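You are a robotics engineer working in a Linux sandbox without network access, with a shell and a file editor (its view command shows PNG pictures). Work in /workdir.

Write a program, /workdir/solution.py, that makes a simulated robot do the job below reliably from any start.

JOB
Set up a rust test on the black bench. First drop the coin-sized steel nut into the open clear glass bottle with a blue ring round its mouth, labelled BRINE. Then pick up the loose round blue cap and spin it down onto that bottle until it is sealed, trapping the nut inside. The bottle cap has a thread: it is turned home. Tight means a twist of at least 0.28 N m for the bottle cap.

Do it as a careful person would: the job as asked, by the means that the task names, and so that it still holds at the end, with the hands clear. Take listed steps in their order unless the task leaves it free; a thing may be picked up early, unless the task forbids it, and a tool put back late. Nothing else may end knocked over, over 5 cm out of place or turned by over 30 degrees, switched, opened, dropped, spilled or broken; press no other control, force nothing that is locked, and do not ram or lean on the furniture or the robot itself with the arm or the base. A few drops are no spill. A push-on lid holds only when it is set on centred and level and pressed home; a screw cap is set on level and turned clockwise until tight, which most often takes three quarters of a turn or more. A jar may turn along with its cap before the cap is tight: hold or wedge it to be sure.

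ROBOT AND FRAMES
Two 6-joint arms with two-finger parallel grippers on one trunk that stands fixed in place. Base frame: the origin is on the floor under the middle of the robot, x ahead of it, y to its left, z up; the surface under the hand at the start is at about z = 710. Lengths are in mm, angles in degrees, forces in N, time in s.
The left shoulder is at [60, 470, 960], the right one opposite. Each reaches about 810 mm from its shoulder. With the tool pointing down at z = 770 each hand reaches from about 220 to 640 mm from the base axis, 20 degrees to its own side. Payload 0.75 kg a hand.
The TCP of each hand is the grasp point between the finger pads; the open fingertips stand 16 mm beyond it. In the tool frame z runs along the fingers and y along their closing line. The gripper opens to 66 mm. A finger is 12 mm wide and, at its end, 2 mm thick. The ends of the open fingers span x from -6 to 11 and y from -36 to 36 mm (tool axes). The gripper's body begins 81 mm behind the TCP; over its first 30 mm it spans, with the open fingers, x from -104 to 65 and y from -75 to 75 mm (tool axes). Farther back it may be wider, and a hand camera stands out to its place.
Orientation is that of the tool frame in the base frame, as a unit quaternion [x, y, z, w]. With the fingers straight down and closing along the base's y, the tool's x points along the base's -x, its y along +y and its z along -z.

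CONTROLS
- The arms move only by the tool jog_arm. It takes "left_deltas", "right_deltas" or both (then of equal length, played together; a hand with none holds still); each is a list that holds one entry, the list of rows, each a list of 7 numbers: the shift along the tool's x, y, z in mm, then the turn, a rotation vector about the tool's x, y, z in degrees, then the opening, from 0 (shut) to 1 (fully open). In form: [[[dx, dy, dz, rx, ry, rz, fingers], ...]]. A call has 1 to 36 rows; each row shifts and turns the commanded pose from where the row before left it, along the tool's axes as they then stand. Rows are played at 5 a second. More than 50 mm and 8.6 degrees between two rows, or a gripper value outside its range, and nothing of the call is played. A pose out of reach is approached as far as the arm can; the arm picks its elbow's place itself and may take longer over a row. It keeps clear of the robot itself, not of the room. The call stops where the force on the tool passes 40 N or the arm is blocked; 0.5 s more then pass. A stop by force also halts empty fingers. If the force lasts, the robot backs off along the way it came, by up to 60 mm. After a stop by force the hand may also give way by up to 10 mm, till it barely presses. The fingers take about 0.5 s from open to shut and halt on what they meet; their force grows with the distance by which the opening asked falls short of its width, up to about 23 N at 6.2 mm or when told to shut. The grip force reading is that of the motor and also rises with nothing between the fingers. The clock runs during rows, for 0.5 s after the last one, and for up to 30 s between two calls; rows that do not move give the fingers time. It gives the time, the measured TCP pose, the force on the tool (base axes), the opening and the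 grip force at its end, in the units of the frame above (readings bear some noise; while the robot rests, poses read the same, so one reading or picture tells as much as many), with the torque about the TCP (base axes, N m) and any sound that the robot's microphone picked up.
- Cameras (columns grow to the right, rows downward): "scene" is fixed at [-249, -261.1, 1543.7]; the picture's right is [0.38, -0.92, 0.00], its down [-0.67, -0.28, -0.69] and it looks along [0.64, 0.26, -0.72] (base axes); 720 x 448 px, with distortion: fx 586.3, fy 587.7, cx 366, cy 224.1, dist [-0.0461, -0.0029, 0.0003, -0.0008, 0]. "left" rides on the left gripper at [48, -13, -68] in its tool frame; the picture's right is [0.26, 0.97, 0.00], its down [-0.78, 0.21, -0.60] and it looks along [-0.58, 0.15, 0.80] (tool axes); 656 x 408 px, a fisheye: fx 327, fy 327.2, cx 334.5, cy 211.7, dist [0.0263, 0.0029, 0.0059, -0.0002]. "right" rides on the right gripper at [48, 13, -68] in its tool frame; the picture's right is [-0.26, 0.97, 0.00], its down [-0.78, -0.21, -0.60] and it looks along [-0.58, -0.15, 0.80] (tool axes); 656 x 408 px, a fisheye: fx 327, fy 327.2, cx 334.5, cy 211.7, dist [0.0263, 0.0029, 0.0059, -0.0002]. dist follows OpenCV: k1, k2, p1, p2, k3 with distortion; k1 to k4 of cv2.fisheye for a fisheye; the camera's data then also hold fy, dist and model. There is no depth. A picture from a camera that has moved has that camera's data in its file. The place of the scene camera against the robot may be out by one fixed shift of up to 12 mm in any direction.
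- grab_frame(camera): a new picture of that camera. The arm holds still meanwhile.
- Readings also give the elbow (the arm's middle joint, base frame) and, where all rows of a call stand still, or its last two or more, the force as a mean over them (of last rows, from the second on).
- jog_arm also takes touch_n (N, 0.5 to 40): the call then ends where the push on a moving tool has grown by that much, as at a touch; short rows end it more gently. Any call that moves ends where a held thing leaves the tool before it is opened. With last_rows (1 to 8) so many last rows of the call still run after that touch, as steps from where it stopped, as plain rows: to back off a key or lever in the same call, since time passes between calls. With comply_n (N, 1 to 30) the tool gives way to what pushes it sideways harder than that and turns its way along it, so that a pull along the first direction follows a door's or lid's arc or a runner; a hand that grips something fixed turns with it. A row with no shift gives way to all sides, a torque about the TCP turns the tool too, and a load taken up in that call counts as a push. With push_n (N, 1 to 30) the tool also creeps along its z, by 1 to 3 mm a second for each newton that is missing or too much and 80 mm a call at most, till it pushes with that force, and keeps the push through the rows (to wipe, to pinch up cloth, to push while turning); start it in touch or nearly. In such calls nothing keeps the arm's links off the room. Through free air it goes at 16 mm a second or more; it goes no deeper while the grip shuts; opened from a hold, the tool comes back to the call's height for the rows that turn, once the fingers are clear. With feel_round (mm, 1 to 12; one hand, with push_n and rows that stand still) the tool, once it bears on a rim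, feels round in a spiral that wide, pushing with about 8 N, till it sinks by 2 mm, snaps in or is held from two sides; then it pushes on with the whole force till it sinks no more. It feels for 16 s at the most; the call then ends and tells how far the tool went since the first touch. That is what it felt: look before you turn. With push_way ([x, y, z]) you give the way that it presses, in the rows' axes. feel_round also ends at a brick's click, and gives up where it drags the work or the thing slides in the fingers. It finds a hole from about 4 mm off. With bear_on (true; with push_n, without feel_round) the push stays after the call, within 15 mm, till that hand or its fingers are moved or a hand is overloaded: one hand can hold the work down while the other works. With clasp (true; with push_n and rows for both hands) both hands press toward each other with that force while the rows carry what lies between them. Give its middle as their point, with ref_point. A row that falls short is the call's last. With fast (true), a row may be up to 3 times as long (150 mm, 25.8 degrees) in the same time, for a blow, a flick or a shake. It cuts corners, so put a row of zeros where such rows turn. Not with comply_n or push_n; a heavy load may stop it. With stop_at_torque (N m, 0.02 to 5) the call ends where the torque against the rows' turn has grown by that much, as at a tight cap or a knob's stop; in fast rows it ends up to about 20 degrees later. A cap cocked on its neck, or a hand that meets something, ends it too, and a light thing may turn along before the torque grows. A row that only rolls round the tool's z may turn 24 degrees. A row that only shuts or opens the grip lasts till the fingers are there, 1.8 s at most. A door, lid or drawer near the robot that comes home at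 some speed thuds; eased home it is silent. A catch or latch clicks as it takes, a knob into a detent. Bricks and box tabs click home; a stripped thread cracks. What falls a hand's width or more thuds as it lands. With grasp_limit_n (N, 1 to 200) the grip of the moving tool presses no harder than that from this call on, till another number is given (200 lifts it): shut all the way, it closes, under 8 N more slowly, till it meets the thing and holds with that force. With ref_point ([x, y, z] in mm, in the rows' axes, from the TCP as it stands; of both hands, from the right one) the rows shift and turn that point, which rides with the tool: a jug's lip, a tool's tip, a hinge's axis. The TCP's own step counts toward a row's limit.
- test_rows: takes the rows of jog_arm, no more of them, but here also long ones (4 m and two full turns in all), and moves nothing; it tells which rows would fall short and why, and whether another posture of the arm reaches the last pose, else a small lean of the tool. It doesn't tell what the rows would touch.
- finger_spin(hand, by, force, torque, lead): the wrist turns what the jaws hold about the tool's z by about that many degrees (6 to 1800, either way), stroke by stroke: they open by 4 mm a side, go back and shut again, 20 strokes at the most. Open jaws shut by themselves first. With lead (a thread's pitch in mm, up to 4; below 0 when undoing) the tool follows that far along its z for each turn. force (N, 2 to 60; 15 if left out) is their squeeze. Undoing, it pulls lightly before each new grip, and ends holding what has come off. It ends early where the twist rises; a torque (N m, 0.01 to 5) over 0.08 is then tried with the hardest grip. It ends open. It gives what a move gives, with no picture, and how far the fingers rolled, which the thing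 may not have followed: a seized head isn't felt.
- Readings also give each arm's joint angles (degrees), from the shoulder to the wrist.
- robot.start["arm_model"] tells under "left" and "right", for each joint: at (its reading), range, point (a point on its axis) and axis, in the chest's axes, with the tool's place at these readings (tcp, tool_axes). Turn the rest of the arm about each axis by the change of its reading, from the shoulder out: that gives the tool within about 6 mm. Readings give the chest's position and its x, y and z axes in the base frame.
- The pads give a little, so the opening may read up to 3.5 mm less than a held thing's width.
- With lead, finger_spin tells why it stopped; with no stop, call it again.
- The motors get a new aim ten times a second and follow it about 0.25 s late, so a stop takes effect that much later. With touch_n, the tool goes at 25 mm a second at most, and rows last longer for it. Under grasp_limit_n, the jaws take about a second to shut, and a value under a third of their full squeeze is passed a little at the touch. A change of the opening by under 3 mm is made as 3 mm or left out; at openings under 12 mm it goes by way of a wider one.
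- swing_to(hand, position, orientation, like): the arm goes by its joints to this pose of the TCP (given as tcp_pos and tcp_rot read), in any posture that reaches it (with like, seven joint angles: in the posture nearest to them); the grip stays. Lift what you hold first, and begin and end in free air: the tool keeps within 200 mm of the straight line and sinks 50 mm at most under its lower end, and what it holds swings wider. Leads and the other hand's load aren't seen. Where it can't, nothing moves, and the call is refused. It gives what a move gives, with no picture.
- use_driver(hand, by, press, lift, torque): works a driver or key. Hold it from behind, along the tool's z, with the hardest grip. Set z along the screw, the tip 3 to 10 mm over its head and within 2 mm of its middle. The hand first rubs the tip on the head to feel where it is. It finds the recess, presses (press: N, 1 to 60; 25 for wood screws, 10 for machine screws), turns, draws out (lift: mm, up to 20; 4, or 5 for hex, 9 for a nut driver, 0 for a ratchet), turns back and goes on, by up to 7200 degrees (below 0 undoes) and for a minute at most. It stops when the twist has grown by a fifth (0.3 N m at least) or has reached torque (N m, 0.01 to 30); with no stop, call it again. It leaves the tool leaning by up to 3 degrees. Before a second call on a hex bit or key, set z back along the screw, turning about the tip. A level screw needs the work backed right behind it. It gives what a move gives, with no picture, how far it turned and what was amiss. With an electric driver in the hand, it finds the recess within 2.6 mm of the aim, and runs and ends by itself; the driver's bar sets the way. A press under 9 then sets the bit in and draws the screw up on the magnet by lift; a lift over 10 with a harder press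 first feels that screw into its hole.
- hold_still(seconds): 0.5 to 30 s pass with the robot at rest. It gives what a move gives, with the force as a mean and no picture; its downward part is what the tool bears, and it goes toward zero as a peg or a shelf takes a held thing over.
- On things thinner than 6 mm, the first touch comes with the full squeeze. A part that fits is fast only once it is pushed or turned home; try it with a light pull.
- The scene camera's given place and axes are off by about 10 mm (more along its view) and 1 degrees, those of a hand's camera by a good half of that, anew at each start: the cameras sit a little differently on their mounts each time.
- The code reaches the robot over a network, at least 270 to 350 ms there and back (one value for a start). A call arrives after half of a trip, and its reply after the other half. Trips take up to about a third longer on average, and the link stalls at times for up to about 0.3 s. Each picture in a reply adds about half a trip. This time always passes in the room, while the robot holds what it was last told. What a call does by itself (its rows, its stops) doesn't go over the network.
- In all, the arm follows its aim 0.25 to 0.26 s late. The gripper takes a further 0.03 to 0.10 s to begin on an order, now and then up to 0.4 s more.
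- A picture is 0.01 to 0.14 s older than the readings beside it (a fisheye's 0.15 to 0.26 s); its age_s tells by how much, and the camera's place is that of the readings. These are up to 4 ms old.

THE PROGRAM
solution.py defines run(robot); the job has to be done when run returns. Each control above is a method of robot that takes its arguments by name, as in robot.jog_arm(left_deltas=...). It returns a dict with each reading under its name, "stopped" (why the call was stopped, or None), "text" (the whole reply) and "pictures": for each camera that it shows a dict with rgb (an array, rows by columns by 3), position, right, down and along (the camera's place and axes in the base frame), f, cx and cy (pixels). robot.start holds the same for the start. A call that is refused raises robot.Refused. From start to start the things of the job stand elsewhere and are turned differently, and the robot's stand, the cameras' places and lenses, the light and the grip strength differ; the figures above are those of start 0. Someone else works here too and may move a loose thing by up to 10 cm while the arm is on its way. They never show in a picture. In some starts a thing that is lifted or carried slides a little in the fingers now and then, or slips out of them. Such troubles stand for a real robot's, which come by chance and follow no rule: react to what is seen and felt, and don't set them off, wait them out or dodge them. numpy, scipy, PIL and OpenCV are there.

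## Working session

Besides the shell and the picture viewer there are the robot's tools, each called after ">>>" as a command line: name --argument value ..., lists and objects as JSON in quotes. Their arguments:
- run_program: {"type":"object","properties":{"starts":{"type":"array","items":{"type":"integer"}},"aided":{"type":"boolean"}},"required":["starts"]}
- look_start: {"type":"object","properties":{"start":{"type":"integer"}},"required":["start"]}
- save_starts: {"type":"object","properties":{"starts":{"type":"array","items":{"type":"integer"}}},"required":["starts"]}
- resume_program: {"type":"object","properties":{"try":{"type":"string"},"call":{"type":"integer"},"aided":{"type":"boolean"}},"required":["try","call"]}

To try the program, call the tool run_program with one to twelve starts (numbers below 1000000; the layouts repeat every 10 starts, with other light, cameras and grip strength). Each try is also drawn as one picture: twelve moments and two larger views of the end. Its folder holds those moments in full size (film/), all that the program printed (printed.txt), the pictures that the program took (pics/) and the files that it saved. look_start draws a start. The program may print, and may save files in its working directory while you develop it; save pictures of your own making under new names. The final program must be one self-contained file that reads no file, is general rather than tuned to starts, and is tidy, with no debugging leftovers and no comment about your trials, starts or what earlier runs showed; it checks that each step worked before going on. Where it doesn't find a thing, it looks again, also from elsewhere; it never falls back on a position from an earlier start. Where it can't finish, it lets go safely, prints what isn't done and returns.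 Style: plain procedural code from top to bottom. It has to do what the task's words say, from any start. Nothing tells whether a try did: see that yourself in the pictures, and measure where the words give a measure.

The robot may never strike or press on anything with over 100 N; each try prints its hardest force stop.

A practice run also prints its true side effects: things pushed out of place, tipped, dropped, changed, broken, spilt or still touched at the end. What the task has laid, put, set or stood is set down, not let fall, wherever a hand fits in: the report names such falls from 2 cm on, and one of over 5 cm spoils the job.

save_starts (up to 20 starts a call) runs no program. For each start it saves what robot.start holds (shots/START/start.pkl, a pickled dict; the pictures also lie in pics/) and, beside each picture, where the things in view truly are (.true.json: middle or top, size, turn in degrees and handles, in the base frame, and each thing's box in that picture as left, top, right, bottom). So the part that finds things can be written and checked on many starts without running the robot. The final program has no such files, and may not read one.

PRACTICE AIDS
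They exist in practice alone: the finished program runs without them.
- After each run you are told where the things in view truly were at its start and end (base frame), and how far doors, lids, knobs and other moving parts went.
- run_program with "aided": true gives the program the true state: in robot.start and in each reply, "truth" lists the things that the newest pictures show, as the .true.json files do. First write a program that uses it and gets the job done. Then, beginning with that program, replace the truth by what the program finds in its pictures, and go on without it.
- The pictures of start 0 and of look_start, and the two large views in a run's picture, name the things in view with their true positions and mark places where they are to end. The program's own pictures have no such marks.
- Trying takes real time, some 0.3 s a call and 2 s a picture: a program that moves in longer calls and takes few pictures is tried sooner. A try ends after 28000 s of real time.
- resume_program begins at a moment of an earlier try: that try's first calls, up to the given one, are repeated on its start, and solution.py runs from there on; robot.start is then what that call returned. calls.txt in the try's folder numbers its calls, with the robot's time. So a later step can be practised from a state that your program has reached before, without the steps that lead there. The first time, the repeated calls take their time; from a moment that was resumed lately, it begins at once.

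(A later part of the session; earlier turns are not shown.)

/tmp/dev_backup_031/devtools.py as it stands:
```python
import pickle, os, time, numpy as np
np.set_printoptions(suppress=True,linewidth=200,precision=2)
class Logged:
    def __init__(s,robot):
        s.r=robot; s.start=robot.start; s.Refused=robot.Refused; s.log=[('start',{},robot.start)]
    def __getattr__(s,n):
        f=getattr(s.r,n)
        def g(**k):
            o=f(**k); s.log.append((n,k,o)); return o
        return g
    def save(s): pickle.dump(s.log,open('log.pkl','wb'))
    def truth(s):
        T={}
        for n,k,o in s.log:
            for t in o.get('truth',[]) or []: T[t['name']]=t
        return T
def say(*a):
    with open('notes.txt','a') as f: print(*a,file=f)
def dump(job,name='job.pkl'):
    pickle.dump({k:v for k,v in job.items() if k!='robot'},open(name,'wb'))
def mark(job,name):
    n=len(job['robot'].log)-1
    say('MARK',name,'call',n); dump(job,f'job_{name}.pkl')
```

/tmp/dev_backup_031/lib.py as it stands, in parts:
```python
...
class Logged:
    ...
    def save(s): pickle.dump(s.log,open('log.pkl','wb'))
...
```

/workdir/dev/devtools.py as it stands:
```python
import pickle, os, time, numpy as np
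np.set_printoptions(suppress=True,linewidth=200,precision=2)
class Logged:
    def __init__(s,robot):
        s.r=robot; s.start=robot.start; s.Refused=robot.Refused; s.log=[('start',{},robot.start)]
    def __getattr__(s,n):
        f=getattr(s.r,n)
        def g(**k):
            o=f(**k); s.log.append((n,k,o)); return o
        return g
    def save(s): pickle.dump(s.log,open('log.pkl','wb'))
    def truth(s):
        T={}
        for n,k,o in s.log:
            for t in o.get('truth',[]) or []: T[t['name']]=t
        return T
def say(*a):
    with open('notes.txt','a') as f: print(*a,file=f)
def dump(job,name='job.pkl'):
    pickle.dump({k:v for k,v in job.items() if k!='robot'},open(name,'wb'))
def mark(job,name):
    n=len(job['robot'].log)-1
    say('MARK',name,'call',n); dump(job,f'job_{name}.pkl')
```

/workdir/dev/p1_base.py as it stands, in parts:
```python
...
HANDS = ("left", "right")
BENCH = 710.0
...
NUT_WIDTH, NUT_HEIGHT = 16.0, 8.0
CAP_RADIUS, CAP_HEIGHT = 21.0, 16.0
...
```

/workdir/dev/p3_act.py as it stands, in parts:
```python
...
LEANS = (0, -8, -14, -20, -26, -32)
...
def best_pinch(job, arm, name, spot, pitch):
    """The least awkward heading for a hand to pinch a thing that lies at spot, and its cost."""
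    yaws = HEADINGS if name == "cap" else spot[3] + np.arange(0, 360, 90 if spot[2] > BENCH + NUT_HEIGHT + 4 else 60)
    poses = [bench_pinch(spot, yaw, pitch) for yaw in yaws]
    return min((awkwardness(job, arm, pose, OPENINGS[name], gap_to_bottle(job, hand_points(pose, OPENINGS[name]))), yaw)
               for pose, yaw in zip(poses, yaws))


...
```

>>> run_program --starts '[219]'

```text
start 219: the program ran to its end; ended at 661 s after 307 calls; force stops 0; side effects: none; picture: runs/042_start219/film.png
truly, at the start (base frame, mm): nut middle [265.0, -170.0, 714.0], turned 62.0 degrees; lab bottle middle [398.0, -75.0, 780.0], turned 15.0 degrees; bottle cap middle [300.0, 170.0, 718.0], turned -90.0 degrees; conical flask middle [530.0, -20.0, 782.0], turned -90.0 degrees; pad of report forms middle [490.0, -290.0, 714.0], turned -85.0 degrees; marker cap middle [476.0, 146.0, 718.0], turned -176.0 degrees; stirrer plate stir dial middle [573.0, 105.0, 760.0], turned to 0.0 degrees (shut 0.0, open 180.0); petri dish middle [500.0, -140.0, 717.0], turned -90.0 degrees; marker pen middle [471.0, 197.0, 719.0], turned -176.0 degrees; stirrer plate heat dial middle [573.0, 195.0, 760.0], turned to 270.0 degrees (shut 270.0, open 0.0); lab balance tare button middle [641.0, -300.0, 771.0], slid to -0.0 (shut 0.0, open 2.0); lab balance side door middle [760.0, -342.0, 902.0], slid to 0.0 (shut 0.0, open 108.0); measuring cylinder middle [700.0, -40.0, 835.0], turned -90.0 degrees; small lab beaker middle [561.0, 321.0, 748.0], turned -120.0 degrees
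truly, at the end (base frame, mm): lab bottle middle [398.0, -76.0, 780.0], turned 12.0 degrees; bottle cap middle [398.0, -76.0, 846.0], turned 88.0 degrees; marker pen middle [471.0, 197.0, 719.0], turned -176.0 degrees; medium lab beaker middle [510.0, 410.0, 757.0], turned -80.0 degrees; pad of report forms middle [490.0, -290.0, 714.0], turned -85.0 degrees; marker cap middle [476.0, 146.0, 718.0], turned -176.0 degrees; small lab beaker middle [561.0, 321.0, 748.0], turned -120.0 degrees; stirrer plate heat dial middle [573.0, 195.0, 760.0], turned to 270.0 degrees (shut 270.0, open 0.0); petri dish middle [500.0, -140.0, 717.0], turned -90.0 degrees; first strip end middle [470.0, 504.0, 711.0], turned to 0.0 degrees (shut 0.0, open 90.0); blue bottle cap middle [660.0, 450.0, 878.0], turned -90.0 degrees; stirrer plate stir dial middle [573.0, 105.0, 760.0], turned to 0.0 degrees (shut 0.0, open 180.0); second strip end middle [501.0, 519.0, 711.0], turned to 0.0 degrees (shut 0.0, open 90.0); lab balance tare button middle [641.0, -300.0, 771.0], slid to -0.0 (shut 0.0, open 2.0); aluminium strip middle [470.0, 554.0, 711.0], turned -90.0 degrees; third strip end middle [538.0, 507.0, 711.0], turned to 0.0 degrees (shut 0.0, open 90.0)
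truly, parts that move: stirrer plate stir dial turns from 0 (shut) to 180 (open) degrees: 0 at the start, 0 to 0 on the way, 0 at the end; stirrer plate heat dial turns from 270 (shut) to 0 (open) degrees: 270 at the start, 270 to 270 on the way, 270 at the end; lab balance tare button slides from 0 (shut) to 2 (open) mm: -0 at the start, -0 to -0 on the way, -0 at the end; lab balance side door slides from 0 (shut) to 108 (open) mm: 0 at the start, 0 to 0 on the way, 0 at the end; first strip end turns from 0 (shut) to 90 (open) degrees: 0 at the start, 0 to 0 on the way, 0 at the end; second strip end turns from 0 (shut) to 90 (open) degrees: 0 at the start, 0 to 0 on the way, 0 at the end; third strip end turns from 0 (shut) to 90 (open) degrees: 0 at the start, 0 to 0 on the way, 0 at the end
Done: the nut is in the bottle and the cap is tight, at a twist of 0.58 N m as read.
```

>>> run_program --starts '[300,301,302,303,304,305,306,307,308,309]'

```text
start 300: the program ran to its end; ended at 636 s after 286 calls; force stops 0; side effects: none; picture: runs/043_start300/film.png
truly, at the start (base frame, mm): nut middle [319.0, -261.0, 714.0], turned -38.0 degrees; lab bottle middle [279.0, -83.0, 780.0], turned 129.0 degrees; bottle cap middle [300.0, 70.0, 718.0], turned -90.0 degrees; marker cap middle [476.0, 46.0, 718.0], turned -176.0 degrees; marker pen middle [471.0, 97.0, 719.0], turned -176.0 degrees; conical flask middle [530.0, -120.0, 782.0], turned -90.0 degrees; stirrer plate stir dial middle [573.0, 5.0, 760.0], turned to 0.0 degrees (shut 0.0, open 180.0); stirrer plate heat dial middle [573.0, 95.0, 760.0], turned to 270.0 degrees (shut 270.0, open 0.0); small lab beaker middle [561.0, 221.0, 748.0], turned -120.0 degrees
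truly, at the end (base frame, mm): lab bottle middle [276.0, -84.0, 780.0], turned 120.0 degrees; bottle cap middle [276.0, -84.0, 846.0], turned 9.0 degrees; medium lab beaker middle [510.0, 310.0, 757.0], turned -80.0 degrees; pad of report forms middle [490.0, -390.0, 714.0], turned -85.0 degrees; petri dish middle [500.0, -240.0, 717.0], turned -90.0 degrees; small lab beaker middle [561.0, 221.0, 748.0], turned -120.0 degrees; aluminium strip middle [470.0, 454.0, 711.0], turned -90.0 degrees; second strip end middle [501.0, 419.0, 711.0], turned to 0.0 degrees (shut 0.0, open 90.0); marker pen middle [471.0, 97.0, 719.0], turned -176.0 degrees; third strip end middle [538.0, 407.0, 711.0], turned to 0.0 degrees (shut 0.0, open 90.0); conical flask middle [530.0, -120.0, 782.0], turned -90.0 degrees; aluminium strip middle [501.0, 469.0, 711.0], turned -90.0 degrees; aluminium strip middle [538.0, 457.0, 711.0], turned -90.0 degrees; spent specimen piece middle [465.0, 525.0, 711.0], turned 180.0 degrees; fourth strip end middle [567.0, 414.0, 711.0], turned to 0.0 degrees (shut 0.0, open 90.0); stirrer plate heat dial middle [573.0, 95.0, 760.0], turned to 270.0 degrees (shut 270.0, open 0.0)
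truly, parts that move: stirrer plate stir dial turns from 0 (shut) to 180 (open) degrees: 0 at the start, 0 to 0 on the way, 0 at the end; stirrer plate heat dial turns from 270 (shut) to 0 (open) degrees: 270 at the start, 270 to 270 on the way, 270 at the end; first strip end turns from 0 (shut) to 90 (open) degrees: 0 at the start, 0 to 0 on the way, 0 at the end; third strip end turns from 0 (shut) to 90 (open) degrees: 0 at the start, 0 to 0 on the way, 0 at the end; green buffer plunger slides from 0 (shut) to 19 (open) mm: -0 at the start, -0 to -0 on the way, -0 at the end; fourth strip end turns from 0 (shut) to 90 (open) degrees: 0 at the start, 0 to 0 on the way, 0 at the end; second strip end turns from 0 (shut) to 90 (open) degrees: 0 at the start, 0 to 0 on the way, 0 at the end; lab balance tare button slides from 0 (shut) to 2 (open) mm: -0 at the start, -0 to -0 on the way, -0 at the end
Done: the nut is in the bottle and the cap is tight, at a twist of 0.62 N m as read.

start 301: the program ran to its end; ended at 588 s after 270 calls; force stops 0; side effects: none; picture: runs/043_start301/film.png
truly, at the start (base frame, mm): nut middle [317.0, -183.0, 714.0], turned 170.0 degrees; lab bottle middle [257.0, -18.0, 780.0], turned 13.0 degrees; bottle cap middle [300.0, 120.0, 718.0], turned -90.0 degrees; marker cap middle [476.0, 96.0, 718.0], turned -176.0 degrees; marker pen middle [471.0, 147.0, 719.0], turned -176.0 degrees; conical flask middle [530.0, -70.0, 782.0], turned -90.0 degrees; stirrer plate stir dial middle [573.0, 55.0, 760.0], turned to 0.0 degrees (shut 0.0, open 180.0)
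truly, at the end (base frame, mm): lab bottle middle [256.0, -18.0, 780.0], turned 11.0 degrees; bottle cap middle [256.0, -18.0, 846.0], turned 26.0 degrees; medium lab beaker middle [510.0, 360.0, 757.0], turned -80.0 degrees; pad of report forms middle [490.0, -340.0, 714.0], turned -85.0 degrees; marker pen middle [471.0, 147.0, 719.0], turned -176.0 degrees; petri dish middle [500.0, -190.0, 717.0], turned -90.0 degrees; small lab beaker middle [561.0, 271.0, 748.0], turned -120.0 degrees; first strip end middle [470.0, 454.0, 711.0], turned to 0.0 degrees (shut 0.0, open 90.0); blue bottle cap middle [660.0, 400.0, 878.0], turned -90.0 degrees; marker cap middle [476.0, 96.0, 718.0], turned -176.0 degrees; second strip end middle [501.0, 469.0, 711.0], turned to 0.0 degrees (shut 0.0, open 90.0); aluminium strip middle [470.0, 504.0, 711.0], turned -90.0 degrees; stirrer plate heat dial middle [573.0, 145.0, 760.0], turned to 270.0 degrees (shut 270.0, open 0.0); conical flask middle [530.0, -70.0, 782.0], turned -90.0 degrees; third strip end middle [538.0, 457.0, 711.0], turned to 0.0 degrees (shut 0.0, open 90.0); lab balance tare button middle [641.0, -350.0, 771.0], slid to -0.0 (shut 0.0, open 2.0)
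truly, parts that move: stirrer plate stir dial turns from 0 (shut) to 180 (open) degrees: 0 at the start, 0 to 0 on the way, 0 at the end; first strip end turns from 0 (shut) to 90 (open) degrees: 0 at the start, 0 to 0 on the way, 0 at the end; second strip end turns from 0 (shut) to 90 (open) degrees: 0 at the start, 0 to 0 on the way, 0 at the end; stirrer plate heat dial turns from 270 (shut) to 0 (open) degrees: 270 at the start, 270 to 270 on the way, 270 at the end; third strip end turns from 0 (shut) to 90 (open) degrees: 0 at the start, 0 to 0 on the way, 0 at the end; fourth strip end turns from 0 (shut) to 90 (open) degrees: 0 at the start, 0 to 0 on the way, 0 at the end; lab balance tare button slides from 0 (shut) to 2 (open) mm: -0 at the start, -0 to -0 on the way, -0 at the end; lab balance side door slides from 0 (shut) to 108 (open) mm: 0 at the start, 0 to 0 on the way, 0 at the end
Done: the nut is in the bottle and the cap is tight, at a twist of 0.61 N m as read.

start 302: the program ran to its end; ended at 646 s after 300 calls; force stops 0; side effects: none; picture: runs/043_start302/film.png
truly, at the start (base frame, mm): nut middle [476.0, -195.0, 714.0], turned -100.0 degrees; lab bottle middle [323.0, -117.0, 780.0], turned 156.0 degrees; bottle cap middle [350.0, 70.0, 718.0], turned -90.0 degrees; conical flask middle [580.0, -120.0, 782.0], turned -90.0 degrees; petri dish middle [550.0, -240.0, 717.0], turned -90.0 degrees; pad of report forms middle [540.0, -390.0, 714.0], turned -85.0 degrees; marker pen middle [521.0, 97.0, 719.0], turned -176.0 degrees; marker cap middle [526.0, 46.0, 718.0], turned -176.0 degrees
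truly, at the end (base frame, mm): lab bottle middle [320.0, -118.0, 780.0], turned 157.0 degrees; bottle cap middle [320.0, -118.0, 846.0], turned 18.0 degrees; medium lab beaker middle [560.0, 310.0, 757.0], turned -80.0 degrees; first strip end middle [520.0, 404.0, 711.0], turned to 0.0 degrees (shut 0.0, open 90.0); pad of report forms middle [540.0, -390.0, 714.0], turned -85.0 degrees; petri dish middle [550.0, -240.0, 717.0], turned -90.0 degrees; second strip end middle [551.0, 419.0, 711.0], turned to 0.0 degrees (shut 0.0, open 90.0); marker pen middle [521.0, 97.0, 719.0], turned -176.0 degrees; conical flask middle [580.0, -120.0, 782.0], turned -90.0 degrees
truly, parts that move: first strip end turns from 0 (shut) to 90 (open) degrees: 0 at the start, 0 to 0 on the way, 0 at the end; second strip end turns from 0 (shut) to 90 (open) degrees: 0 at the start, 0 to 0 on the way, 0 at the end; third strip end turns from 0 (shut) to 90 (open) degrees: 0 at the start, 0 to 0 on the way, 0 at the end; stirrer plate heat dial turns from 270 (shut) to 0 (open) degrees: 270 at the start, 270 to 270 on the way, 270 at the end; fourth strip end turns from 0 (shut) to 90 (open) degrees: 0 at the start, 0 to 0 on the way, 0 at the end; stirrer plate stir dial turns from 0 (shut) to 180 (open) degrees: 0 at the start, 0 to 0 on the way, 0 at the end; lab balance tare button slides from 0 (shut) to 2 (open) mm: -0 at the start, -0 to -0 on the way, -0 at the end; green buffer plunger slides from 0 (shut) to 19 (open) mm: -0 at the start, -0 to -0 on the way, -0 at the end
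Done: the nut is in the bottle and the cap is tight, at a twist of 0.62 N m as read.

start 303: the program ran to its end; ended at 233 s after 103 calls; force stops 0; side effects: none; picture: runs/043_start303/film.png
truly, at the start (base frame, mm): nut middle [264.0, -193.0, 714.0], turned -150.0 degrees; lab bottle middle [414.0, 62.0, 780.0], turned -101.0 degrees; bottle cap middle [300.0, 170.0, 718.0], turned -90.0 degrees; marker pen middle [471.0, 197.0, 719.0], turned -176.0 degrees; marker cap middle [476.0, 146.0, 718.0], turned -176.0 degrees; stirrer plate heat dial middle [573.0, 195.0, 760.0], turned to 270.0 degrees (shut 270.0, open 0.0); small lab beaker middle [561.0, 321.0, 748.0], turned -120.0 degrees; medium lab beaker middle [510.0, 410.0, 757.0], turned -80.0 degrees; stirrer plate stir dial middle [573.0, 105.0, 760.0], turned to 0.0 degrees (shut 0.0, open 180.0); conical flask middle [530.0, -20.0, 782.0], turned -90.0 degrees; blue bottle cap middle [660.0, 450.0, 878.0], turned -90.0 degrees; petri dish middle [500.0, -140.0, 717.0], turned -90.0 degrees
truly, at the end (base frame, mm): nut middle [197.0, -264.0, 714.0], turned -136.0 degrees; lab bottle middle [414.0, 62.0, 780.0], turned -101.0 degrees; bottle cap middle [300.0, 170.0, 718.0], turned -90.0 degrees; pad of report forms middle [490.0, -290.0, 714.0], turned -85.0 degrees; marker pen middle [471.0, 197.0, 719.0], turned -176.0 degrees; medium lab beaker middle [510.0, 410.0, 757.0], turned -80.0 degrees; marker cap middle [476.0, 146.0, 718.0], turned -176.0 degrees; small lab beaker middle [561.0, 321.0, 748.0], turned -120.0 degrees; stirrer plate heat dial middle [573.0, 195.0, 760.0], turned to 270.0 degrees (shut 270.0, open 0.0); petri dish middle [500.0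, -140.0, 717.0], turned -90.0 degrees; lab balance tare button middle [641.0, -300.0, 771.0], slid to -0.0 (shut 0.0, open 2.0); stirrer plate stir dial middle [573.0, 105.0, 760.0], turned to 0.0 degrees (shut 0.0, open 180.0); conical flask middle [530.0, -20.0, 782.0], turned -90.0 degrees
truly, parts that move: stirrer plate heat dial turns from 270 (shut) to 0 (open) degrees: 270 at the start, 270 to 270 on the way, 270 at the end; stirrer plate stir dial turns from 0 (shut) to 180 (open) degrees: 0 at the start, 0 to 0 on the way, 0 at the end; first strip end turns from 0 (shut) to 90 (open) degrees: 0 at the start, 0 to 0 on the way, 0 at the end; second strip end turns from 0 (shut) to 90 (open) degrees: 0 at the start, 0 to 0 on the way, 0 at the end; lab balance tare button slides from 0 (shut) to 2 (open) mm: -0 at the start, -0 to -0 on the way, -0 at the end; third strip end turns from 0 (shut) to 90 (open) degrees: 0 at the start, 0 to 0 on the way, 0 at the end; lab balance side door slides from 0 (shut) to 108 (open) mm: 0 at the start, 0 to 0 on the way, 0 at the end
Not done: drop the nut into the bottle; set the cap on the bottle; turn the cap tight; leave the bottle standing. The reason: no hand can get at the nut and take it to the bottle.

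start 304: the program ran to its end; ended at 631 s after 281 calls; force stops 0; side effects: none; picture: runs/043_start304/film.png
truly, at the start (base frame, mm): nut middle [427.0, -74.0, 714.0], turned -165.0 degrees; lab bottle middle [291.0, -2.0, 780.0], turned 120.0 degrees; bottle cap middle [300.0, 120.0, 718.0], turned -90.0 degrees; marker pen middle [471.0, 147.0, 719.0], turned -176.0 degrees; conical flask middle [530.0, -70.0, 782.0], turned -90.0 degrees; stirrer plate heat dial middle [573.0, 145.0, 760.0], turned to 270.0 degrees (shut 270.0, open 0.0); marker cap middle [476.0, 96.0, 718.0], turned -176.0 degrees; medium lab beaker middle [510.0, 360.0, 757.0], turned -80.0 degrees; small lab beaker middle [561.0, 271.0, 748.0], turned -120.0 degrees; stirrer plate stir dial middle [573.0, 55.0, 760.0], turned to 0.0 degrees (shut 0.0, open 180.0); petri dish middle [500.0, -190.0, 717.0], turned -90.0 degrees; blue bottle cap middle [660.0, 400.0, 878.0], turned -90.0 degrees; first strip end middle [470.0, 454.0, 711.0], turned to 0.0 degrees (shut 0.0, open 90.0); pad of report forms middle [490.0, -340.0, 714.0], turned -85.0 degrees; water bottle middle [660.0, 400.0, 796.0], turned -90.0 degrees; measuring cylinder middle [700.0, -90.0, 835.0], turned -90.0 degrees
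truly, at the end (base frame, mm): lab bottle middle [289.0, -1.0, 780.0], turned 125.0 degrees; bottle cap middle [289.0, -1.0, 846.0], turned -71.0 degrees; medium lab beaker middle [510.0, 360.0, 757.0], turned -80.0 degrees; pad of report forms middle [490.0, -340.0, 714.0], turned -85.0 degrees; marker pen middle [471.0, 147.0, 719.0], turned -176.0 degrees; small lab beaker middle [561.0, 271.0, 748.0], turned -120.0 degrees; first strip end middle [470.0, 454.0, 711.0], turned to 0.0 degrees (shut 0.0, open 90.0); petri dish middle [500.0, -190.0, 717.0], turned -90.0 degrees; blue bottle cap middle [660.0, 400.0, 878.0], turned -90.0 degrees; marker cap middle [476.0, 96.0, 718.0], turned -176.0 degrees; second strip end middle [501.0, 469.0, 711.0], turned to 0.0 degrees (shut 0.0, open 90.0); stirrer plate heat dial middle [573.0, 145.0, 760.0], turned to 270.0 degrees (shut 270.0, open 0.0); aluminium strip middle [470.0, 504.0, 711.0], turned -90.0 degrees; third strip end middle [538.0, 457.0, 711.0], turned to 0.0 degrees (shut 0.0, open 90.0); conical flask middle [530.0, -70.0, 782.0], turned -90.0 degrees; aluminium strip middle [501.0, 519.0, 711.0], turned -90.0 degrees
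truly, parts that move: stirrer plate heat dial turns from 270 (shut) to 0 (open) degrees: 270 at the start, 270 to 270 on the way, 270 at the end; stirrer plate stir dial turns from 0 (shut) to 180 (open) degrees: 0 at the start, 0 to 0 on the way, 0 at the end; first strip end turns from 0 (shut) to 90 (open) degrees: 0 at the start, 0 to 0 on the way, 0 at the end; second strip end turns from 0 (shut) to 90 (open) degrees: 0 at the start, 0 to 0 on the way, 0 at the end; third strip end turns from 0 (shut) to 90 (open) degrees: 0 at the start, 0 to 0 on the way, 0 at the end; lab balance tare button slides from 0 (shut) to 2 (open) mm: -0 at the start, -0 to -0 on the way, -0 at the end
Done: the nut is in the bottle and the cap is tight, at a twist of 0.57 N m as read.

start 305: the program ran to its end; ended at 718 s after 326 calls; force stops 0; side effects: none; picture: runs/043_start305/film.png
truly, at the start (base frame, mm): nut middle [412.0, -125.0, 714.0], turned -175.0 degrees; lab bottle middle [430.0, -10.0, 780.0], turned 106.0 degrees; bottle cap middle [300.0, 170.0, 718.0], turned -90.0 degrees; marker pen middle [471.0, 197.0, 719.0], turned -176.0 degrees; marker cap middle [476.0, 146.0, 718.0], turned -176.0 degrees; stirrer plate heat dial middle [573.0, 195.0, 760.0], turned to 270.0 degrees (shut 270.0, open 0.0); stirrer plate stir dial middle [573.0, 105.0, 760.0], turned to 0.0 degrees (shut 0.0, open 180.0); conical flask middle [530.0, -20.0, 782.0], turned -90.0 degrees; petri dish middle [500.0, -140.0, 717.0], turned -90.0 degrees; small lab beaker middle [561.0, 321.0, 748.0], turned -120.0 degrees; medium lab beaker middle [510.0, 410.0, 757.0], turned -80.0 degrees; pad of report forms middle [490.0, -290.0, 714.0], turned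 -85.0 degrees; blue bottle cap middle [660.0, 450.0, 878.0], turned -90.0 degrees; lab balance tare button middle [641.0, -300.0, 771.0], slid to -0.0 (shut 0.0, open 2.0); measuring cylinder middle [700.0, -40.0, 835.0], turned -90.0 degrees; stirrer plate middle [715.0, 150.0, 760.0], turned -90.0 degrees
truly, at the end (base frame, mm): lab bottle middle [428.0, -10.0, 780.0], turned 107.0 degrees; marker pen middle [471.0, 197.0, 719.0], turned -176.0 degrees; medium lab beaker middle [510.0, 410.0, 757.0], turned -80.0 degrees; bottle cap middle [428.0, -10.0, 846.0], turned 66.0 degrees; pad of report forms middle [490.0, -290.0, 714.0], turned -85.0 degrees; small lab beaker middle [561.0, 321.0, 748.0], turned -120.0 degrees; marker cap middle [476.0, 146.0, 718.0], turned -176.0 degrees; stirrer plate heat dial middle [573.0, 195.0, 760.0], turned to 270.0 degrees (shut 270.0, open 0.0); petri dish middle [500.0, -140.0, 717.0], turned -90.0 degrees; blue bottle cap middle [660.0, 450.0, 878.0], turned -90.0 degrees; lab balance tare button middle [641.0, -300.0, 771.0], slid to -0.0 (shut 0.0, open 2.0); stirrer plate stir dial middle [573.0, 105.0, 760.0], turned to 0.0 degrees (shut 0.0, open 180.0); conical flask middle [530.0, -20.0, 782.0], turned -90.0 degrees
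truly, parts that move: stirrer plate heat dial turns from 270 (shut) to 0 (open) degrees: 270 at the start, 270 to 270 on the way, 270 at the end; stirrer plate stir dial turns from 0 (shut) to 180 (open) degrees: 0 at the start, 0 to 0 on the way, 0 at the end; lab balance tare button slides from 0 (shut) to 2 (open) mm: -0 at the start, -0 to -0 on the way, -0 at the end; first strip end turns from 0 (shut) to 90 (open) degrees: 0 at the start, 0 to 0 on the way, 0 at the end; second strip end turns from 0 (shut) to 90 (open) degrees: 0 at the start, 0 to 0 on the way, 0 at the end; third strip end turns from 0 (shut) to 90 (open) degrees: 0 at the start, 0 to 0 on the way, 0 at the end; lab balance side door slides from 0 (shut) to 108 (open) mm: 0 at the start, 0 to 0 on the way, 0 at the end
Done: the nut is in the bottle and the cap is tight, at a twist of 0.56 N m as read.

start 306: the program ran to its end; ended at 667 s after 292 calls; force stops 0; side effects: none; picture: runs/043_start306/film.png
truly, at the start (base frame, mm): nut middle [450.0, -185.0, 714.0], turned 142.0 degrees; lab bottle middle [432.0, 16.0, 780.0], turned 75.0 degrees; bottle cap middle [350.0, 120.0, 718.0], turned -90.0 degrees; marker pen middle [521.0, 147.0, 719.0], turned -176.0 degrees; marker cap middle [526.0, 96.0, 718.0], turned -176.0 degrees; conical flask middle [580.0, -70.0, 782.0], turned -90.0 degrees; petri dish middle [550.0, -190.0, 717.0], turned -90.0 degrees; stirrer plate heat dial middle [623.0, 145.0, 760.0], turned to 270.0 degrees (shut 270.0, open 0.0); stirrer plate stir dial middle [623.0, 55.0, 760.0], turned to 0.0 degrees (shut 0.0, open 180.0); medium lab beaker middle [560.0, 360.0, 757.0], turned -80.0 degrees; small lab beaker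 middle [611.0, 271.0, 748.0], turned -120.0 degrees; pad of report forms middle [540.0, -340.0, 714.0], turned -85.0 degrees
truly, at the end (base frame, mm): lab bottle middle [428.0, 18.0, 780.0], turned 67.0 degrees; bottle cap middle [428.0, 18.0, 846.0], turned 43.0 degrees; medium lab beaker middle [560.0, 360.0, 757.0], turned -80.0 degrees; pad of report forms middle [540.0, -340.0, 714.0], turned -85.0 degrees; marker pen middle [521.0, 147.0, 719.0], turned -176.0 degrees; petri dish middle [550.0, -190.0, 717.0], turned -90.0 degrees; first strip end middle [520.0, 454.0, 711.0], turned to 0.0 degrees (shut 0.0, open 90.0); small lab beaker middle [611.0, 271.0, 748.0], turned -120.0 degrees; marker cap middle [526.0, 96.0, 718.0], turned -176.0 degrees; aluminium strip middle [520.0, 504.0, 711.0], turned -90.0 degrees; second strip end middle [551.0, 469.0, 711.0], turned to 0.0 degrees (shut 0.0, open 90.0); stirrer plate heat dial middle [623.0, 145.0, 760.0], turned to 270.0 degrees (shut 270.0, open 0.0); blue bottle cap middle [710.0, 400.0, 878.0], turned -90.0 degrees; conical flask middle [580.0, -70.0, 782.0], turned -90.0 degrees; third strip end middle [588.0, 457.0, 711.0], turned to 0.0 degrees (shut 0.0, open 90.0); aluminium strip middle [551.0, 519.0, 711.0], turned -90.0 degrees
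truly, parts that move: stirrer plate heat dial turns from 270 (shut) to 0 (open) degrees: 270 at the start, 270 to 270 on the way, 270 at the end; stirrer plate stir dial turns from 0 (shut) to 180 (open) degrees: 0 at the start, 0 to 0 on the way, 0 at the end; first strip end turns from 0 (shut) to 90 (open) degrees: 0 at the start, 0 to 0 on the way, 0 at the end; second strip end turns from 0 (shut) to 90 (open) degrees: 0 at the start, 0 to 0 on the way, 0 at the end; third strip end turns from 0 (shut) to 90 (open) degrees: 0 at the start, 0 to 0 on the way, 0 at the end; fourth strip end turns from 0 (shut) to 90 (open) degrees: 0 at the start, 0 to 0 on the way, 0 at the end; lab balance tare button slides from 0 (shut) to 2 (open) mm: -0 at the start, -0 to -0 on the way, -0 at the end
Done: the nut is in the bottle and the cap is tight, at a twist of 0.61 N m as read.

start 307: the program ran to its end; ended at 622 s after 289 calls; force stops 0; side effects: none; picture: runs/043_start307/film.png
truly, at the start (base frame, mm): nut middle [339.0, -185.0, 714.0], turned 46.0 degrees; lab bottle middle [352.0, -87.0, 780.0], turned 145.0 degrees; bottle cap middle [300.0, 120.0, 718.0], turned -90.0 degrees; petri dish middle [500.0, -190.0, 717.0], turned -90.0 degrees; marker cap middle [476.0, 96.0, 718.0], turned -176.0 degrees; pad of report forms middle [490.0, -340.0, 714.0], turned -85.0 degrees; marker pen middle [471.0, 147.0, 719.0], turned -176.0 degrees; conical flask middle [530.0, -70.0, 782.0], turned -90.0 degrees; stirrer plate stir dial middle [573.0, 55.0, 760.0], turned to 0.0 degrees (shut 0.0, open 180.0); stirrer plate heat dial middle [573.0, 145.0, 760.0], turned to 270.0 degrees (shut 270.0, open 0.0); lab balance tare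 button middle [641.0, -350.0, 771.0], slid to -0.0 (shut 0.0, open 2.0)
truly, at the end (base frame, mm): lab bottle middle [351.0, -88.0, 780.0], turned 138.0 degrees; bottle cap middle [351.0, -88.0, 846.0], turned 1.0 degrees; medium lab beaker middle [510.0, 360.0, 757.0], turned -80.0 degrees; pad of report forms middle [490.0, -340.0, 714.0], turned -85.0 degrees; marker pen middle [471.0, 147.0, 719.0], turned -176.0 degrees; small lab beaker middle [561.0, 271.0, 748.0], turned -120.0 degrees; first strip end middle [470.0, 454.0, 711.0], turned to 0.0 degrees (shut 0.0, open 90.0); petri dish middle [500.0, -190.0, 717.0], turned -90.0 degrees; blue bottle cap middle [660.0, 400.0, 878.0], turned -90.0 degrees; second strip end middle [501.0, 469.0, 711.0], turned to 0.0 degrees (shut 0.0, open 90.0); marker cap middle [476.0, 96.0, 718.0], turned -176.0 degrees; aluminium strip middle [470.0, 504.0, 711.0], turned -90.0 degrees; stirrer plate heat dial middle [573.0, 145.0, 760.0], turned to 270.0 degrees (shut 270.0, open 0.0); third strip end middle [538.0, 457.0, 711.0], turned to 0.0 degrees (shut 0.0, open 90.0); conical flask middle [530.0, -70.0, 782.0], turned -90.0 degrees; aluminium strip middle [501.0, 519.0, 711.0], turned -90.0 degrees
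truly, parts that move: stirrer plate stir dial turns from 0 (shut) to 180 (open) degrees: 0 at the start, 0 to 0 on the way, 0 at the end; stirrer plate heat dial turns from 270 (shut) to 0 (open) degrees: 270 at the start, 270 to 270 on the way, 270 at the end; lab balance tare button slides from 0 (shut) to 2 (open) mm: -0 at the start, -0 to -0 on the way, -0 at the end; first strip end turns from 0 (shut) to 90 (open) degrees: 0 at the start, 0 to 0 on the way, 0 at the end; second strip end turns from 0 (shut) to 90 (open) degrees: 0 at the start, 0 to 0 on the way, 0 at the end; third strip end turns from 0 (shut) to 90 (open) degrees: 0 at the start, 0 to 0 on the way, 0 at the end; lab balance side door slides from 0 (shut) to 108 (open) mm: 0 at the start, 0 to 0 on the way, 0 at the end
Done: the nut is in the bottle and the cap is tight, at a twist of 0.64 N m as read.

start 308: the program ran to its end; ended at 620 s after 285 calls; force stops 0; side effects: none; picture: runs/043_start308/film.png
truly, at the start (base frame, mm): nut middle [383.0, -184.0, 714.0], turned -127.0 degrees; lab bottle middle [340.0, 6.0, 780.0], turned 95.0 degrees; bottle cap middle [350.0, 170.0, 718.0], turned -90.0 degrees; marker pen middle [521.0, 197.0, 719.0], turned -176.0 degrees; marker cap middle [526.0, 146.0, 718.0], turned -176.0 degrees; stirrer plate heat dial middle [623.0, 195.0, 760.0], turned to 270.0 degrees (shut 270.0, open 0.0); stirrer plate stir dial middle [623.0, 105.0, 760.0], turned to 0.0 degrees (shut 0.0, open 180.0); small lab beaker middle [611.0, 321.0, 748.0], turned -120.0 degrees; medium lab beaker middle [560.0, 410.0, 757.0], turned -80.0 degrees; conical flask middle [580.0, -20.0, 782.0], turned -90.0 degrees
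truly, at the end (base frame, mm): lab bottle middle [338.0, 6.0, 780.0], turned 97.0 degrees; bottle cap middle [338.0, 6.0, 846.0], turned 31.0 degrees; pad of report forms middle [540.0, -290.0, 714.0], turned -85.0 degrees; marker pen middle [521.0, 197.0, 719.0], turned -176.0 degrees; medium lab beaker middle [560.0, 410.0, 757.0], turned -80.0 degrees; marker cap middle [526.0, 146.0, 718.0], turned -176.0 degrees; small lab beaker middle [611.0, 321.0, 748.0], turned -120.0 degrees; petri dish middle [550.0, -140.0, 717.0], turned -90.0 degrees; stirrer plate heat dial middle [623.0, 195.0, 760.0], turned to 270.0 degrees (shut 270.0, open 0.0); first strip end middle [520.0, 504.0, 711.0], turned to 0.0 degrees (shut 0.0, open 90.0); second strip end middle [551.0, 519.0, 711.0], turned to 0.0 degrees (shut 0.0, open 90.0); aluminium strip middle [520.0, 554.0, 711.0], turned -90.0 degrees
truly, parts that move: stirrer plate heat dial turns from 270 (shut) to 0 (open) degrees: 270 at the start, 270 to 270 on the way, 270 at the end; stirrer plate stir dial turns from 0 (shut) to 180 (open) degrees: 0 at the start, 0 to 0 on the way, 0 at the end; first strip end turns from 0 (shut) to 90 (open) degrees: 0 at the start, 0 to 0 on the way, 0 at the end; second strip end turns from 0 (shut) to 90 (open) degrees: 0 at the start, 0 to 0 on the way, 0 at the end; third strip end turns from 0 (shut) to 90 (open) degrees: 0 at the start, 0 to 0 on the way, 0 at the end; lab balance tare button slides from 0 (shut) to 2 (open) mm: -0 at the start, -0 to -0 on the way, -0 at the end; lab balance side door slides from 0 (shut) to 108 (open) mm: 0 at the start, 0 to 0 on the way, 0 at the end
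Done: the nut is in the bottle and the cap is tight, at a twist of 0.61 N m as read.

start 309: the program ran to its end; ended at 633 s after 295 calls; force stops 0; side effects: none; picture: runs/043_start309/film.png
truly, at the start (base frame, mm): nut middle [265.0, -170.0, 714.0], turned 62.0 degrees; lab bottle middle [398.0, -75.0, 780.0], turned 15.0 degrees; bottle cap middle [300.0, 170.0, 718.0], turned -90.0 degrees; pad of report forms middle [490.0, -290.0, 714.0], turned -85.0 degrees; conical flask middle [530.0, -20.0, 782.0], turned -90.0 degrees; marker cap middle [476.0, 146.0, 718.0], turned -176.0 degrees; stirrer plate stir dial middle [573.0, 105.0, 760.0], turned to 0.0 degrees (shut 0.0, open 180.0); lab balance tare button middle [641.0, -300.0, 771.0], slid to -0.0 (shut 0.0, open 2.0); petri dish middle [500.0, -140.0, 717.0], turned -90.0 degrees; marker pen middle [471.0, 197.0, 719.0], turned -176.0 degrees; stirrer plate heat dial middle [573.0, 195.0, 760.0], turned to 270.0 degrees (shut 270.0, open 0.0); lab balance side door middle [760.0, -341.0, 902.0], slid to 0.0 (shut 0.0, open 108.0); balance pan middle [761.0, -240.0, 803.0], turned -90.0 degrees; measuring cylinder middle [700.0, -40.0, 835.0], turned -90.0 degrees; small lab beaker middle [561.0, 321.0, 748.0], turned -120.0 degrees; lab balance middle [735.0, -240.0, 865.0], turned -90.0 degrees
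truly, at the end (base frame, mm): lab bottle middle [397.0, -77.0, 780.0], turned 13.0 degrees; bottle cap middle [397.0, -77.0, 846.0], turned 89.0 degrees; marker pen middle [471.0, 197.0, 719.0], turned -176.0 degrees; medium lab beaker middle [510.0, 410.0, 757.0], turned -80.0 degrees; pad of report forms middle [490.0, -290.0, 714.0], turned -85.0 degrees; marker cap middle [476.0, 146.0, 718.0], turned -176.0 degrees; small lab beaker middle [561.0, 321.0, 748.0], turned -120.0 degrees; stirrer plate heat dial middle [573.0, 195.0, 760.0], turned to 270.0 degrees (shut 270.0, open 0.0); first strip end middle [470.0, 504.0, 711.0], turned to 0.0 degrees (shut 0.0, open 90.0); petri dish middle [500.0, -140.0, 717.0], turned -90.0 degrees; blue bottle cap middle [660.0, 450.0, 878.0], turned -90.0 degrees; stirrer plate stir dial middle [573.0, 105.0, 760.0], turned to 0.0 degrees (shut 0.0, open 180.0); second strip end middle [501.0, 519.0, 711.0], turned to 0.0 degrees (shut 0.0, open 90.0); lab balance tare button middle [641.0, -300.0, 771.0], slid to -0.0 (shut 0.0, open 2.0); aluminium strip middle [470.0, 554.0, 711.0], turned -90.0 degrees
truly, parts that move: stirrer plate stir dial turns from 0 (shut) to 180 (open) degrees: 0 at the start, 0 to 0 on the way, 0 at the end; lab balance tare button slides from 0 (shut) to 2 (open) mm: -0 at the start, -0 to -0 on the way, -0 at the end; stirrer plate heat dial turns from 270 (shut) to 0 (open) degrees: 270 at the start, 270 to 270 on the way, 270 at the end; lab balance side door slides from 0 (shut) to 108 (open) mm: 0 at the start, 0 to 0 on the way, 0 at the end; first strip end turns from 0 (shut) to 90 (open) degrees: 0 at the start, 0 to 0 on the way, 0 at the end; second strip end turns from 0 (shut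) to 90 (open) degrees: 0 at the start, 0 to 0 on the way, 0 at the end; third strip end turns from 0 (shut) to 90 (open) degrees: 0 at the start, 0 to 0 on the way, 0 at the end
Done: the nut is in the bottle and the cap is tight, at a twist of 0.56 N m as read.
```

```bash
cd /workdir && cmp solution.py dev/final_042.py && ls runs/043_start303/pics | tail -12 && tail -25 runs/043_start303/calls.txt
```

```text
094_right.json
094_right.png
098_right.json
098_right.png
101_right.json
101_right.png
113_right.json
113_right.png
118_right.json
118_right.png
123_right.json
123_right.png
79 159.2 s hold_still
80 159.5 s grab_frame
81 165.3 s jog_arm
82 192.7 s jog_arm
83 195.1 s jog_arm
84 197.3 s jog_arm
85 198.8 s hold_still
86 200.2 s hold_still
87 201.7 s hold_still
88 203.1 s hold_still
89 203.4 s grab_frame
90 208.0 s jog_arm
91 209.4 s hold_still
92 210.8 s hold_still
93 212.2 s hold_still
94 212.5 s grab_frame
95 215.6 s jog_arm
96 217.0 s jog_arm
97 218.5 s hold_still
98 218.8 s grab_frame
99 221.2 s jog_arm
100 223.4 s jog_arm
101 226.0 s jog_arm
102 229.3 s jog_arm
103 233.3 s jog_arm
```

View /workdir/runs/043_start303/film.png

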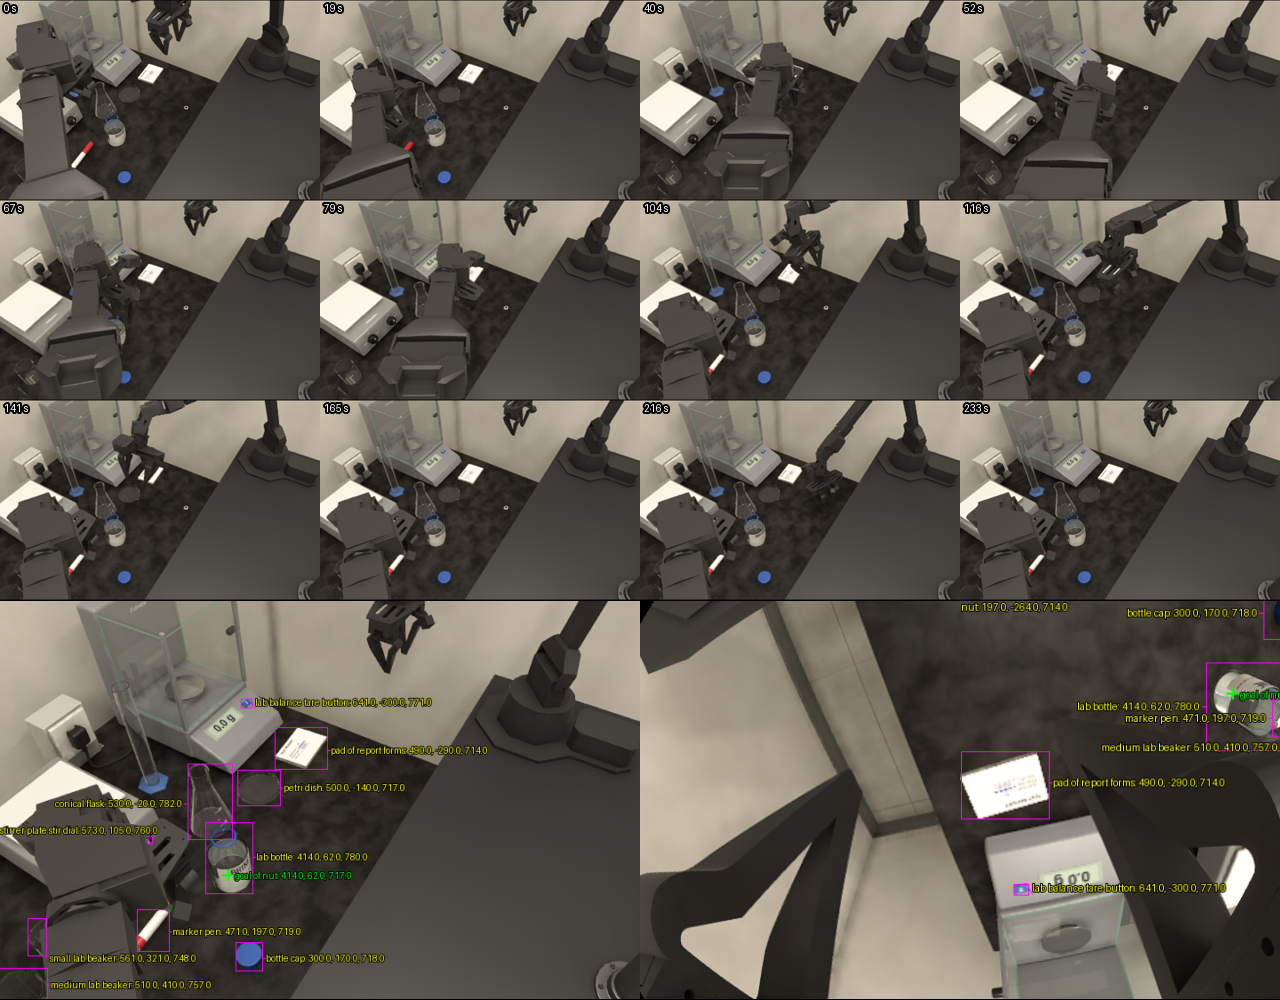

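```bash
cd /workdir && python3 - <<'EOF'
from PIL import Image
import numpy as np
d='runs/043_start303/pics/'
m=Image.new('RGB',(1312,816))
def g(im): 
    a=np.array(im).astype(float)/255
    return Image.fromarray((a**0.6*255).astype('uint8'))
for i,t in enumerate(('101','113','118','123')):
    m.paste(g(Image.open(d+t+'_right.png').convert('RGB')),(656*(i%2),408*(i//2)))
m.save('pics/m_303.png')
EOF
ls runs/*/job_end.pkl | tail -5; python3 - <<'EOF'
import json,glob,pickle
import numpy as np
s=pickle.load(open(sorted(glob.glob('/workdir/shots/*/start.pkl'))[0],'rb'))
m=s['arm_model']['right']
for k in m: print(k,np.round(np.array(m[k],float),2).tolist())
EOF
```

```text
runs/035_start12/job_end.pkl
runs/035_start17/job_end.pkl
runs/035_start19/job_end.pkl
runs/035_start24/job_end.pkl
runs/035_start25/job_end.pkl
at [36.91, -7.51, 0.0, 81.12, -0.12, 106.87, 36.72]
range [[-175.0, 175.0], [-104.0, 70.0], [0.0, 0.0], [2.0, 178.0], [-175.0, 175.0], [-105.0, 126.0], [-175.0, 175.0]]
point [[60.0, -470.0, -48.0], [60.0, -470.0, 0.0], [60.0, -470.0, 0.0], [75.9, -458.1, 305.2], [229.3, -342.8, 361.6], [306.0, -285.2, 389.8], [305.4, -285.9, 285.1]]
axis [[0.0, 0.0, 1.0], [-0.6, 0.8, 0.0], [0.0, 0.0, 0.0], [-0.6, 0.8, 0.0], [0.77, 0.58, 0.28], [-0.6, 0.8, -0.0], [-0.01, -0.01, -1.0]]
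slides [0.0, 0.0, 0.0, 0.0, 0.0, 0.0, 0.0]
tcp [305.0, -286.5, 190.1]
tool_axes [[-1.0, -0.0, 0.0], [-0.0, 1.0, -0.01], [-0.0, -0.01, -1.0]]
```

View /workdir/pics/m_303.png

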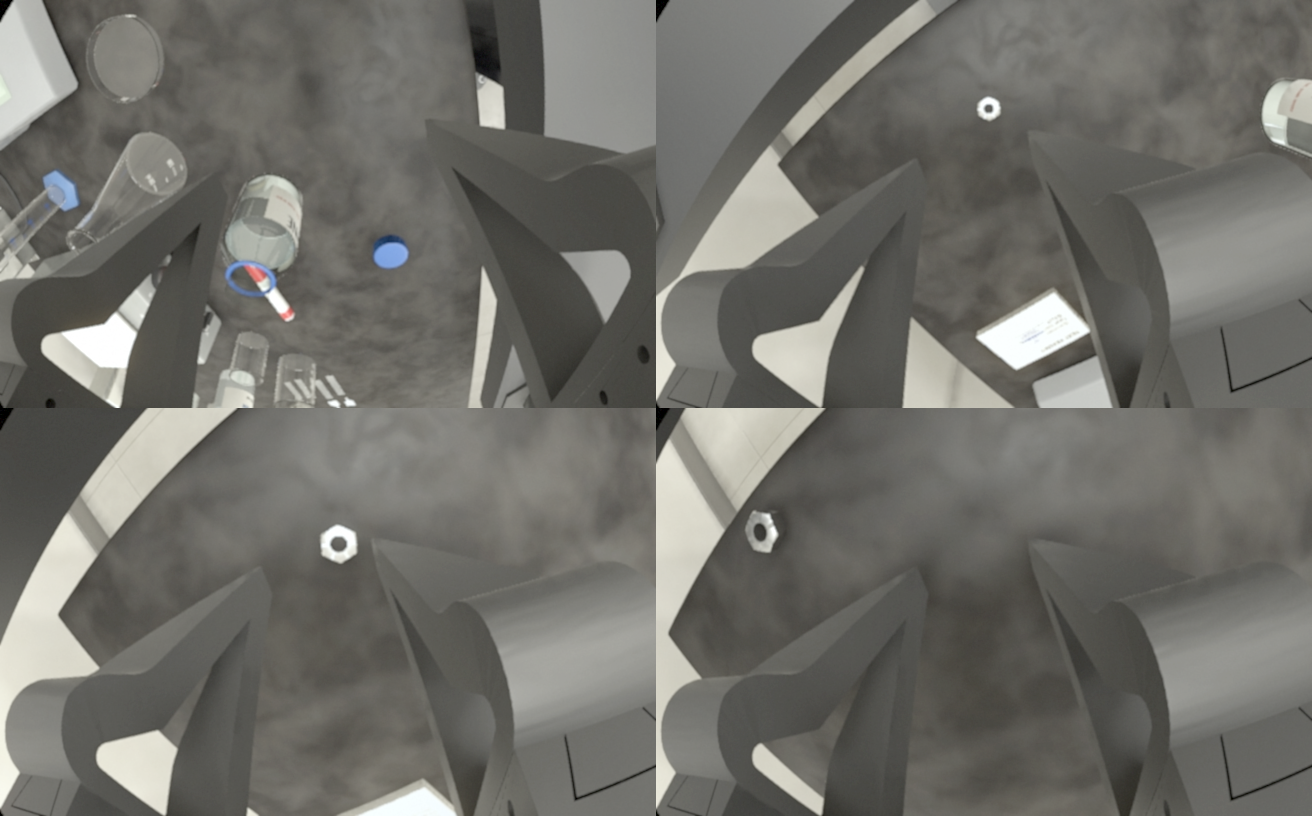

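```bash
cd /workdir && cat > dev/t37.py <<'EOF'
exec(open('/workdir/dev/head.py').read())
import sys,time
job=pickle.load(open('/workdir/runs/035_start12/job_end.pkl','rb'))
job['clutter']=cKDTree([[900,900]])
job['bottle'][:2]=[414,62]
def scan(name,pitches,xs,ys,yaws):
    print(name,pitches)
    for x in xs:
        row=[]
        for y in ys:
            ok=0
            for yaw in yaws:
                spot=np.array([x,y,BENCH+(NUT_HEIGHT if name=='nut' else CAP_HEIGHT),yaw])
                ok+=any(best_pinch(job,job[h],name,spot,p)[0]<np.inf for h in HANDS for p in pitches)
            row.append('%d'%ok)
        print(x,' '.join(row),flush=True)
if __name__=='__main__':
    ys=range(-360,241,60)
    print(list(ys))
    scan('nut',(0,12,-12,24,-24,36,48),(188,197,205,215,230),ys,(0,15,30,45))
    scan('nut',(0,12,-12,24,-24,32,-32,39,-39),(188,197,205,215,230),ys,(0,15,30,45))
    scan('cap',LEANS+(12,24,36),(195,200,210,220,235),ys,(0,))
EOF
time python3 dev/t37.py
```

```text
[-360, -300, -240, -180, -120, -60, 0, 60, 120, 180, 240]
nut (0, 12, -12, 24, -24, 36, 48)
188 0 0 0 0 0 0 0 0 0 0 0
197 1 1 1 1 1 1 1 1 1 1 1
205 4 4 4 4 4 4 4 1 4 4 4
215 4 4 4 4 4 4 3 2 3 4 4
230 4 4 4 4 4 4 4 4 4 4 4
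nut (0, 12, -12, 24, -24, 32, -32, 39, -39)
188 1 1 1 1 1 1 1 1 1 1 1
197 3 3 3 3 3 3 3 3 3 3 3
205 4 4 4 4 4 4 4 4 4 4 4
215 4 4 4 4 4 4 4 4 4 4 4
230 4 4 4 4 4 4 4 4 4 4 4
cap (0, -8, -14, -20, -26, -32, 12, 24, 36)
195 0 0 0 0 0 0 0 0 0 0 0
200 1 1 1 1 1 1 1 1 1 1 1
210 1 1 1 1 1 1 1 1 1 1 1
220 1 1 1 1 1 1 1 1 1 1 1
235 1 1 1 1 1 1 1 1 1 1 1
real	0m36.185s
user	0m35.873s
sys	0m0.219s
```

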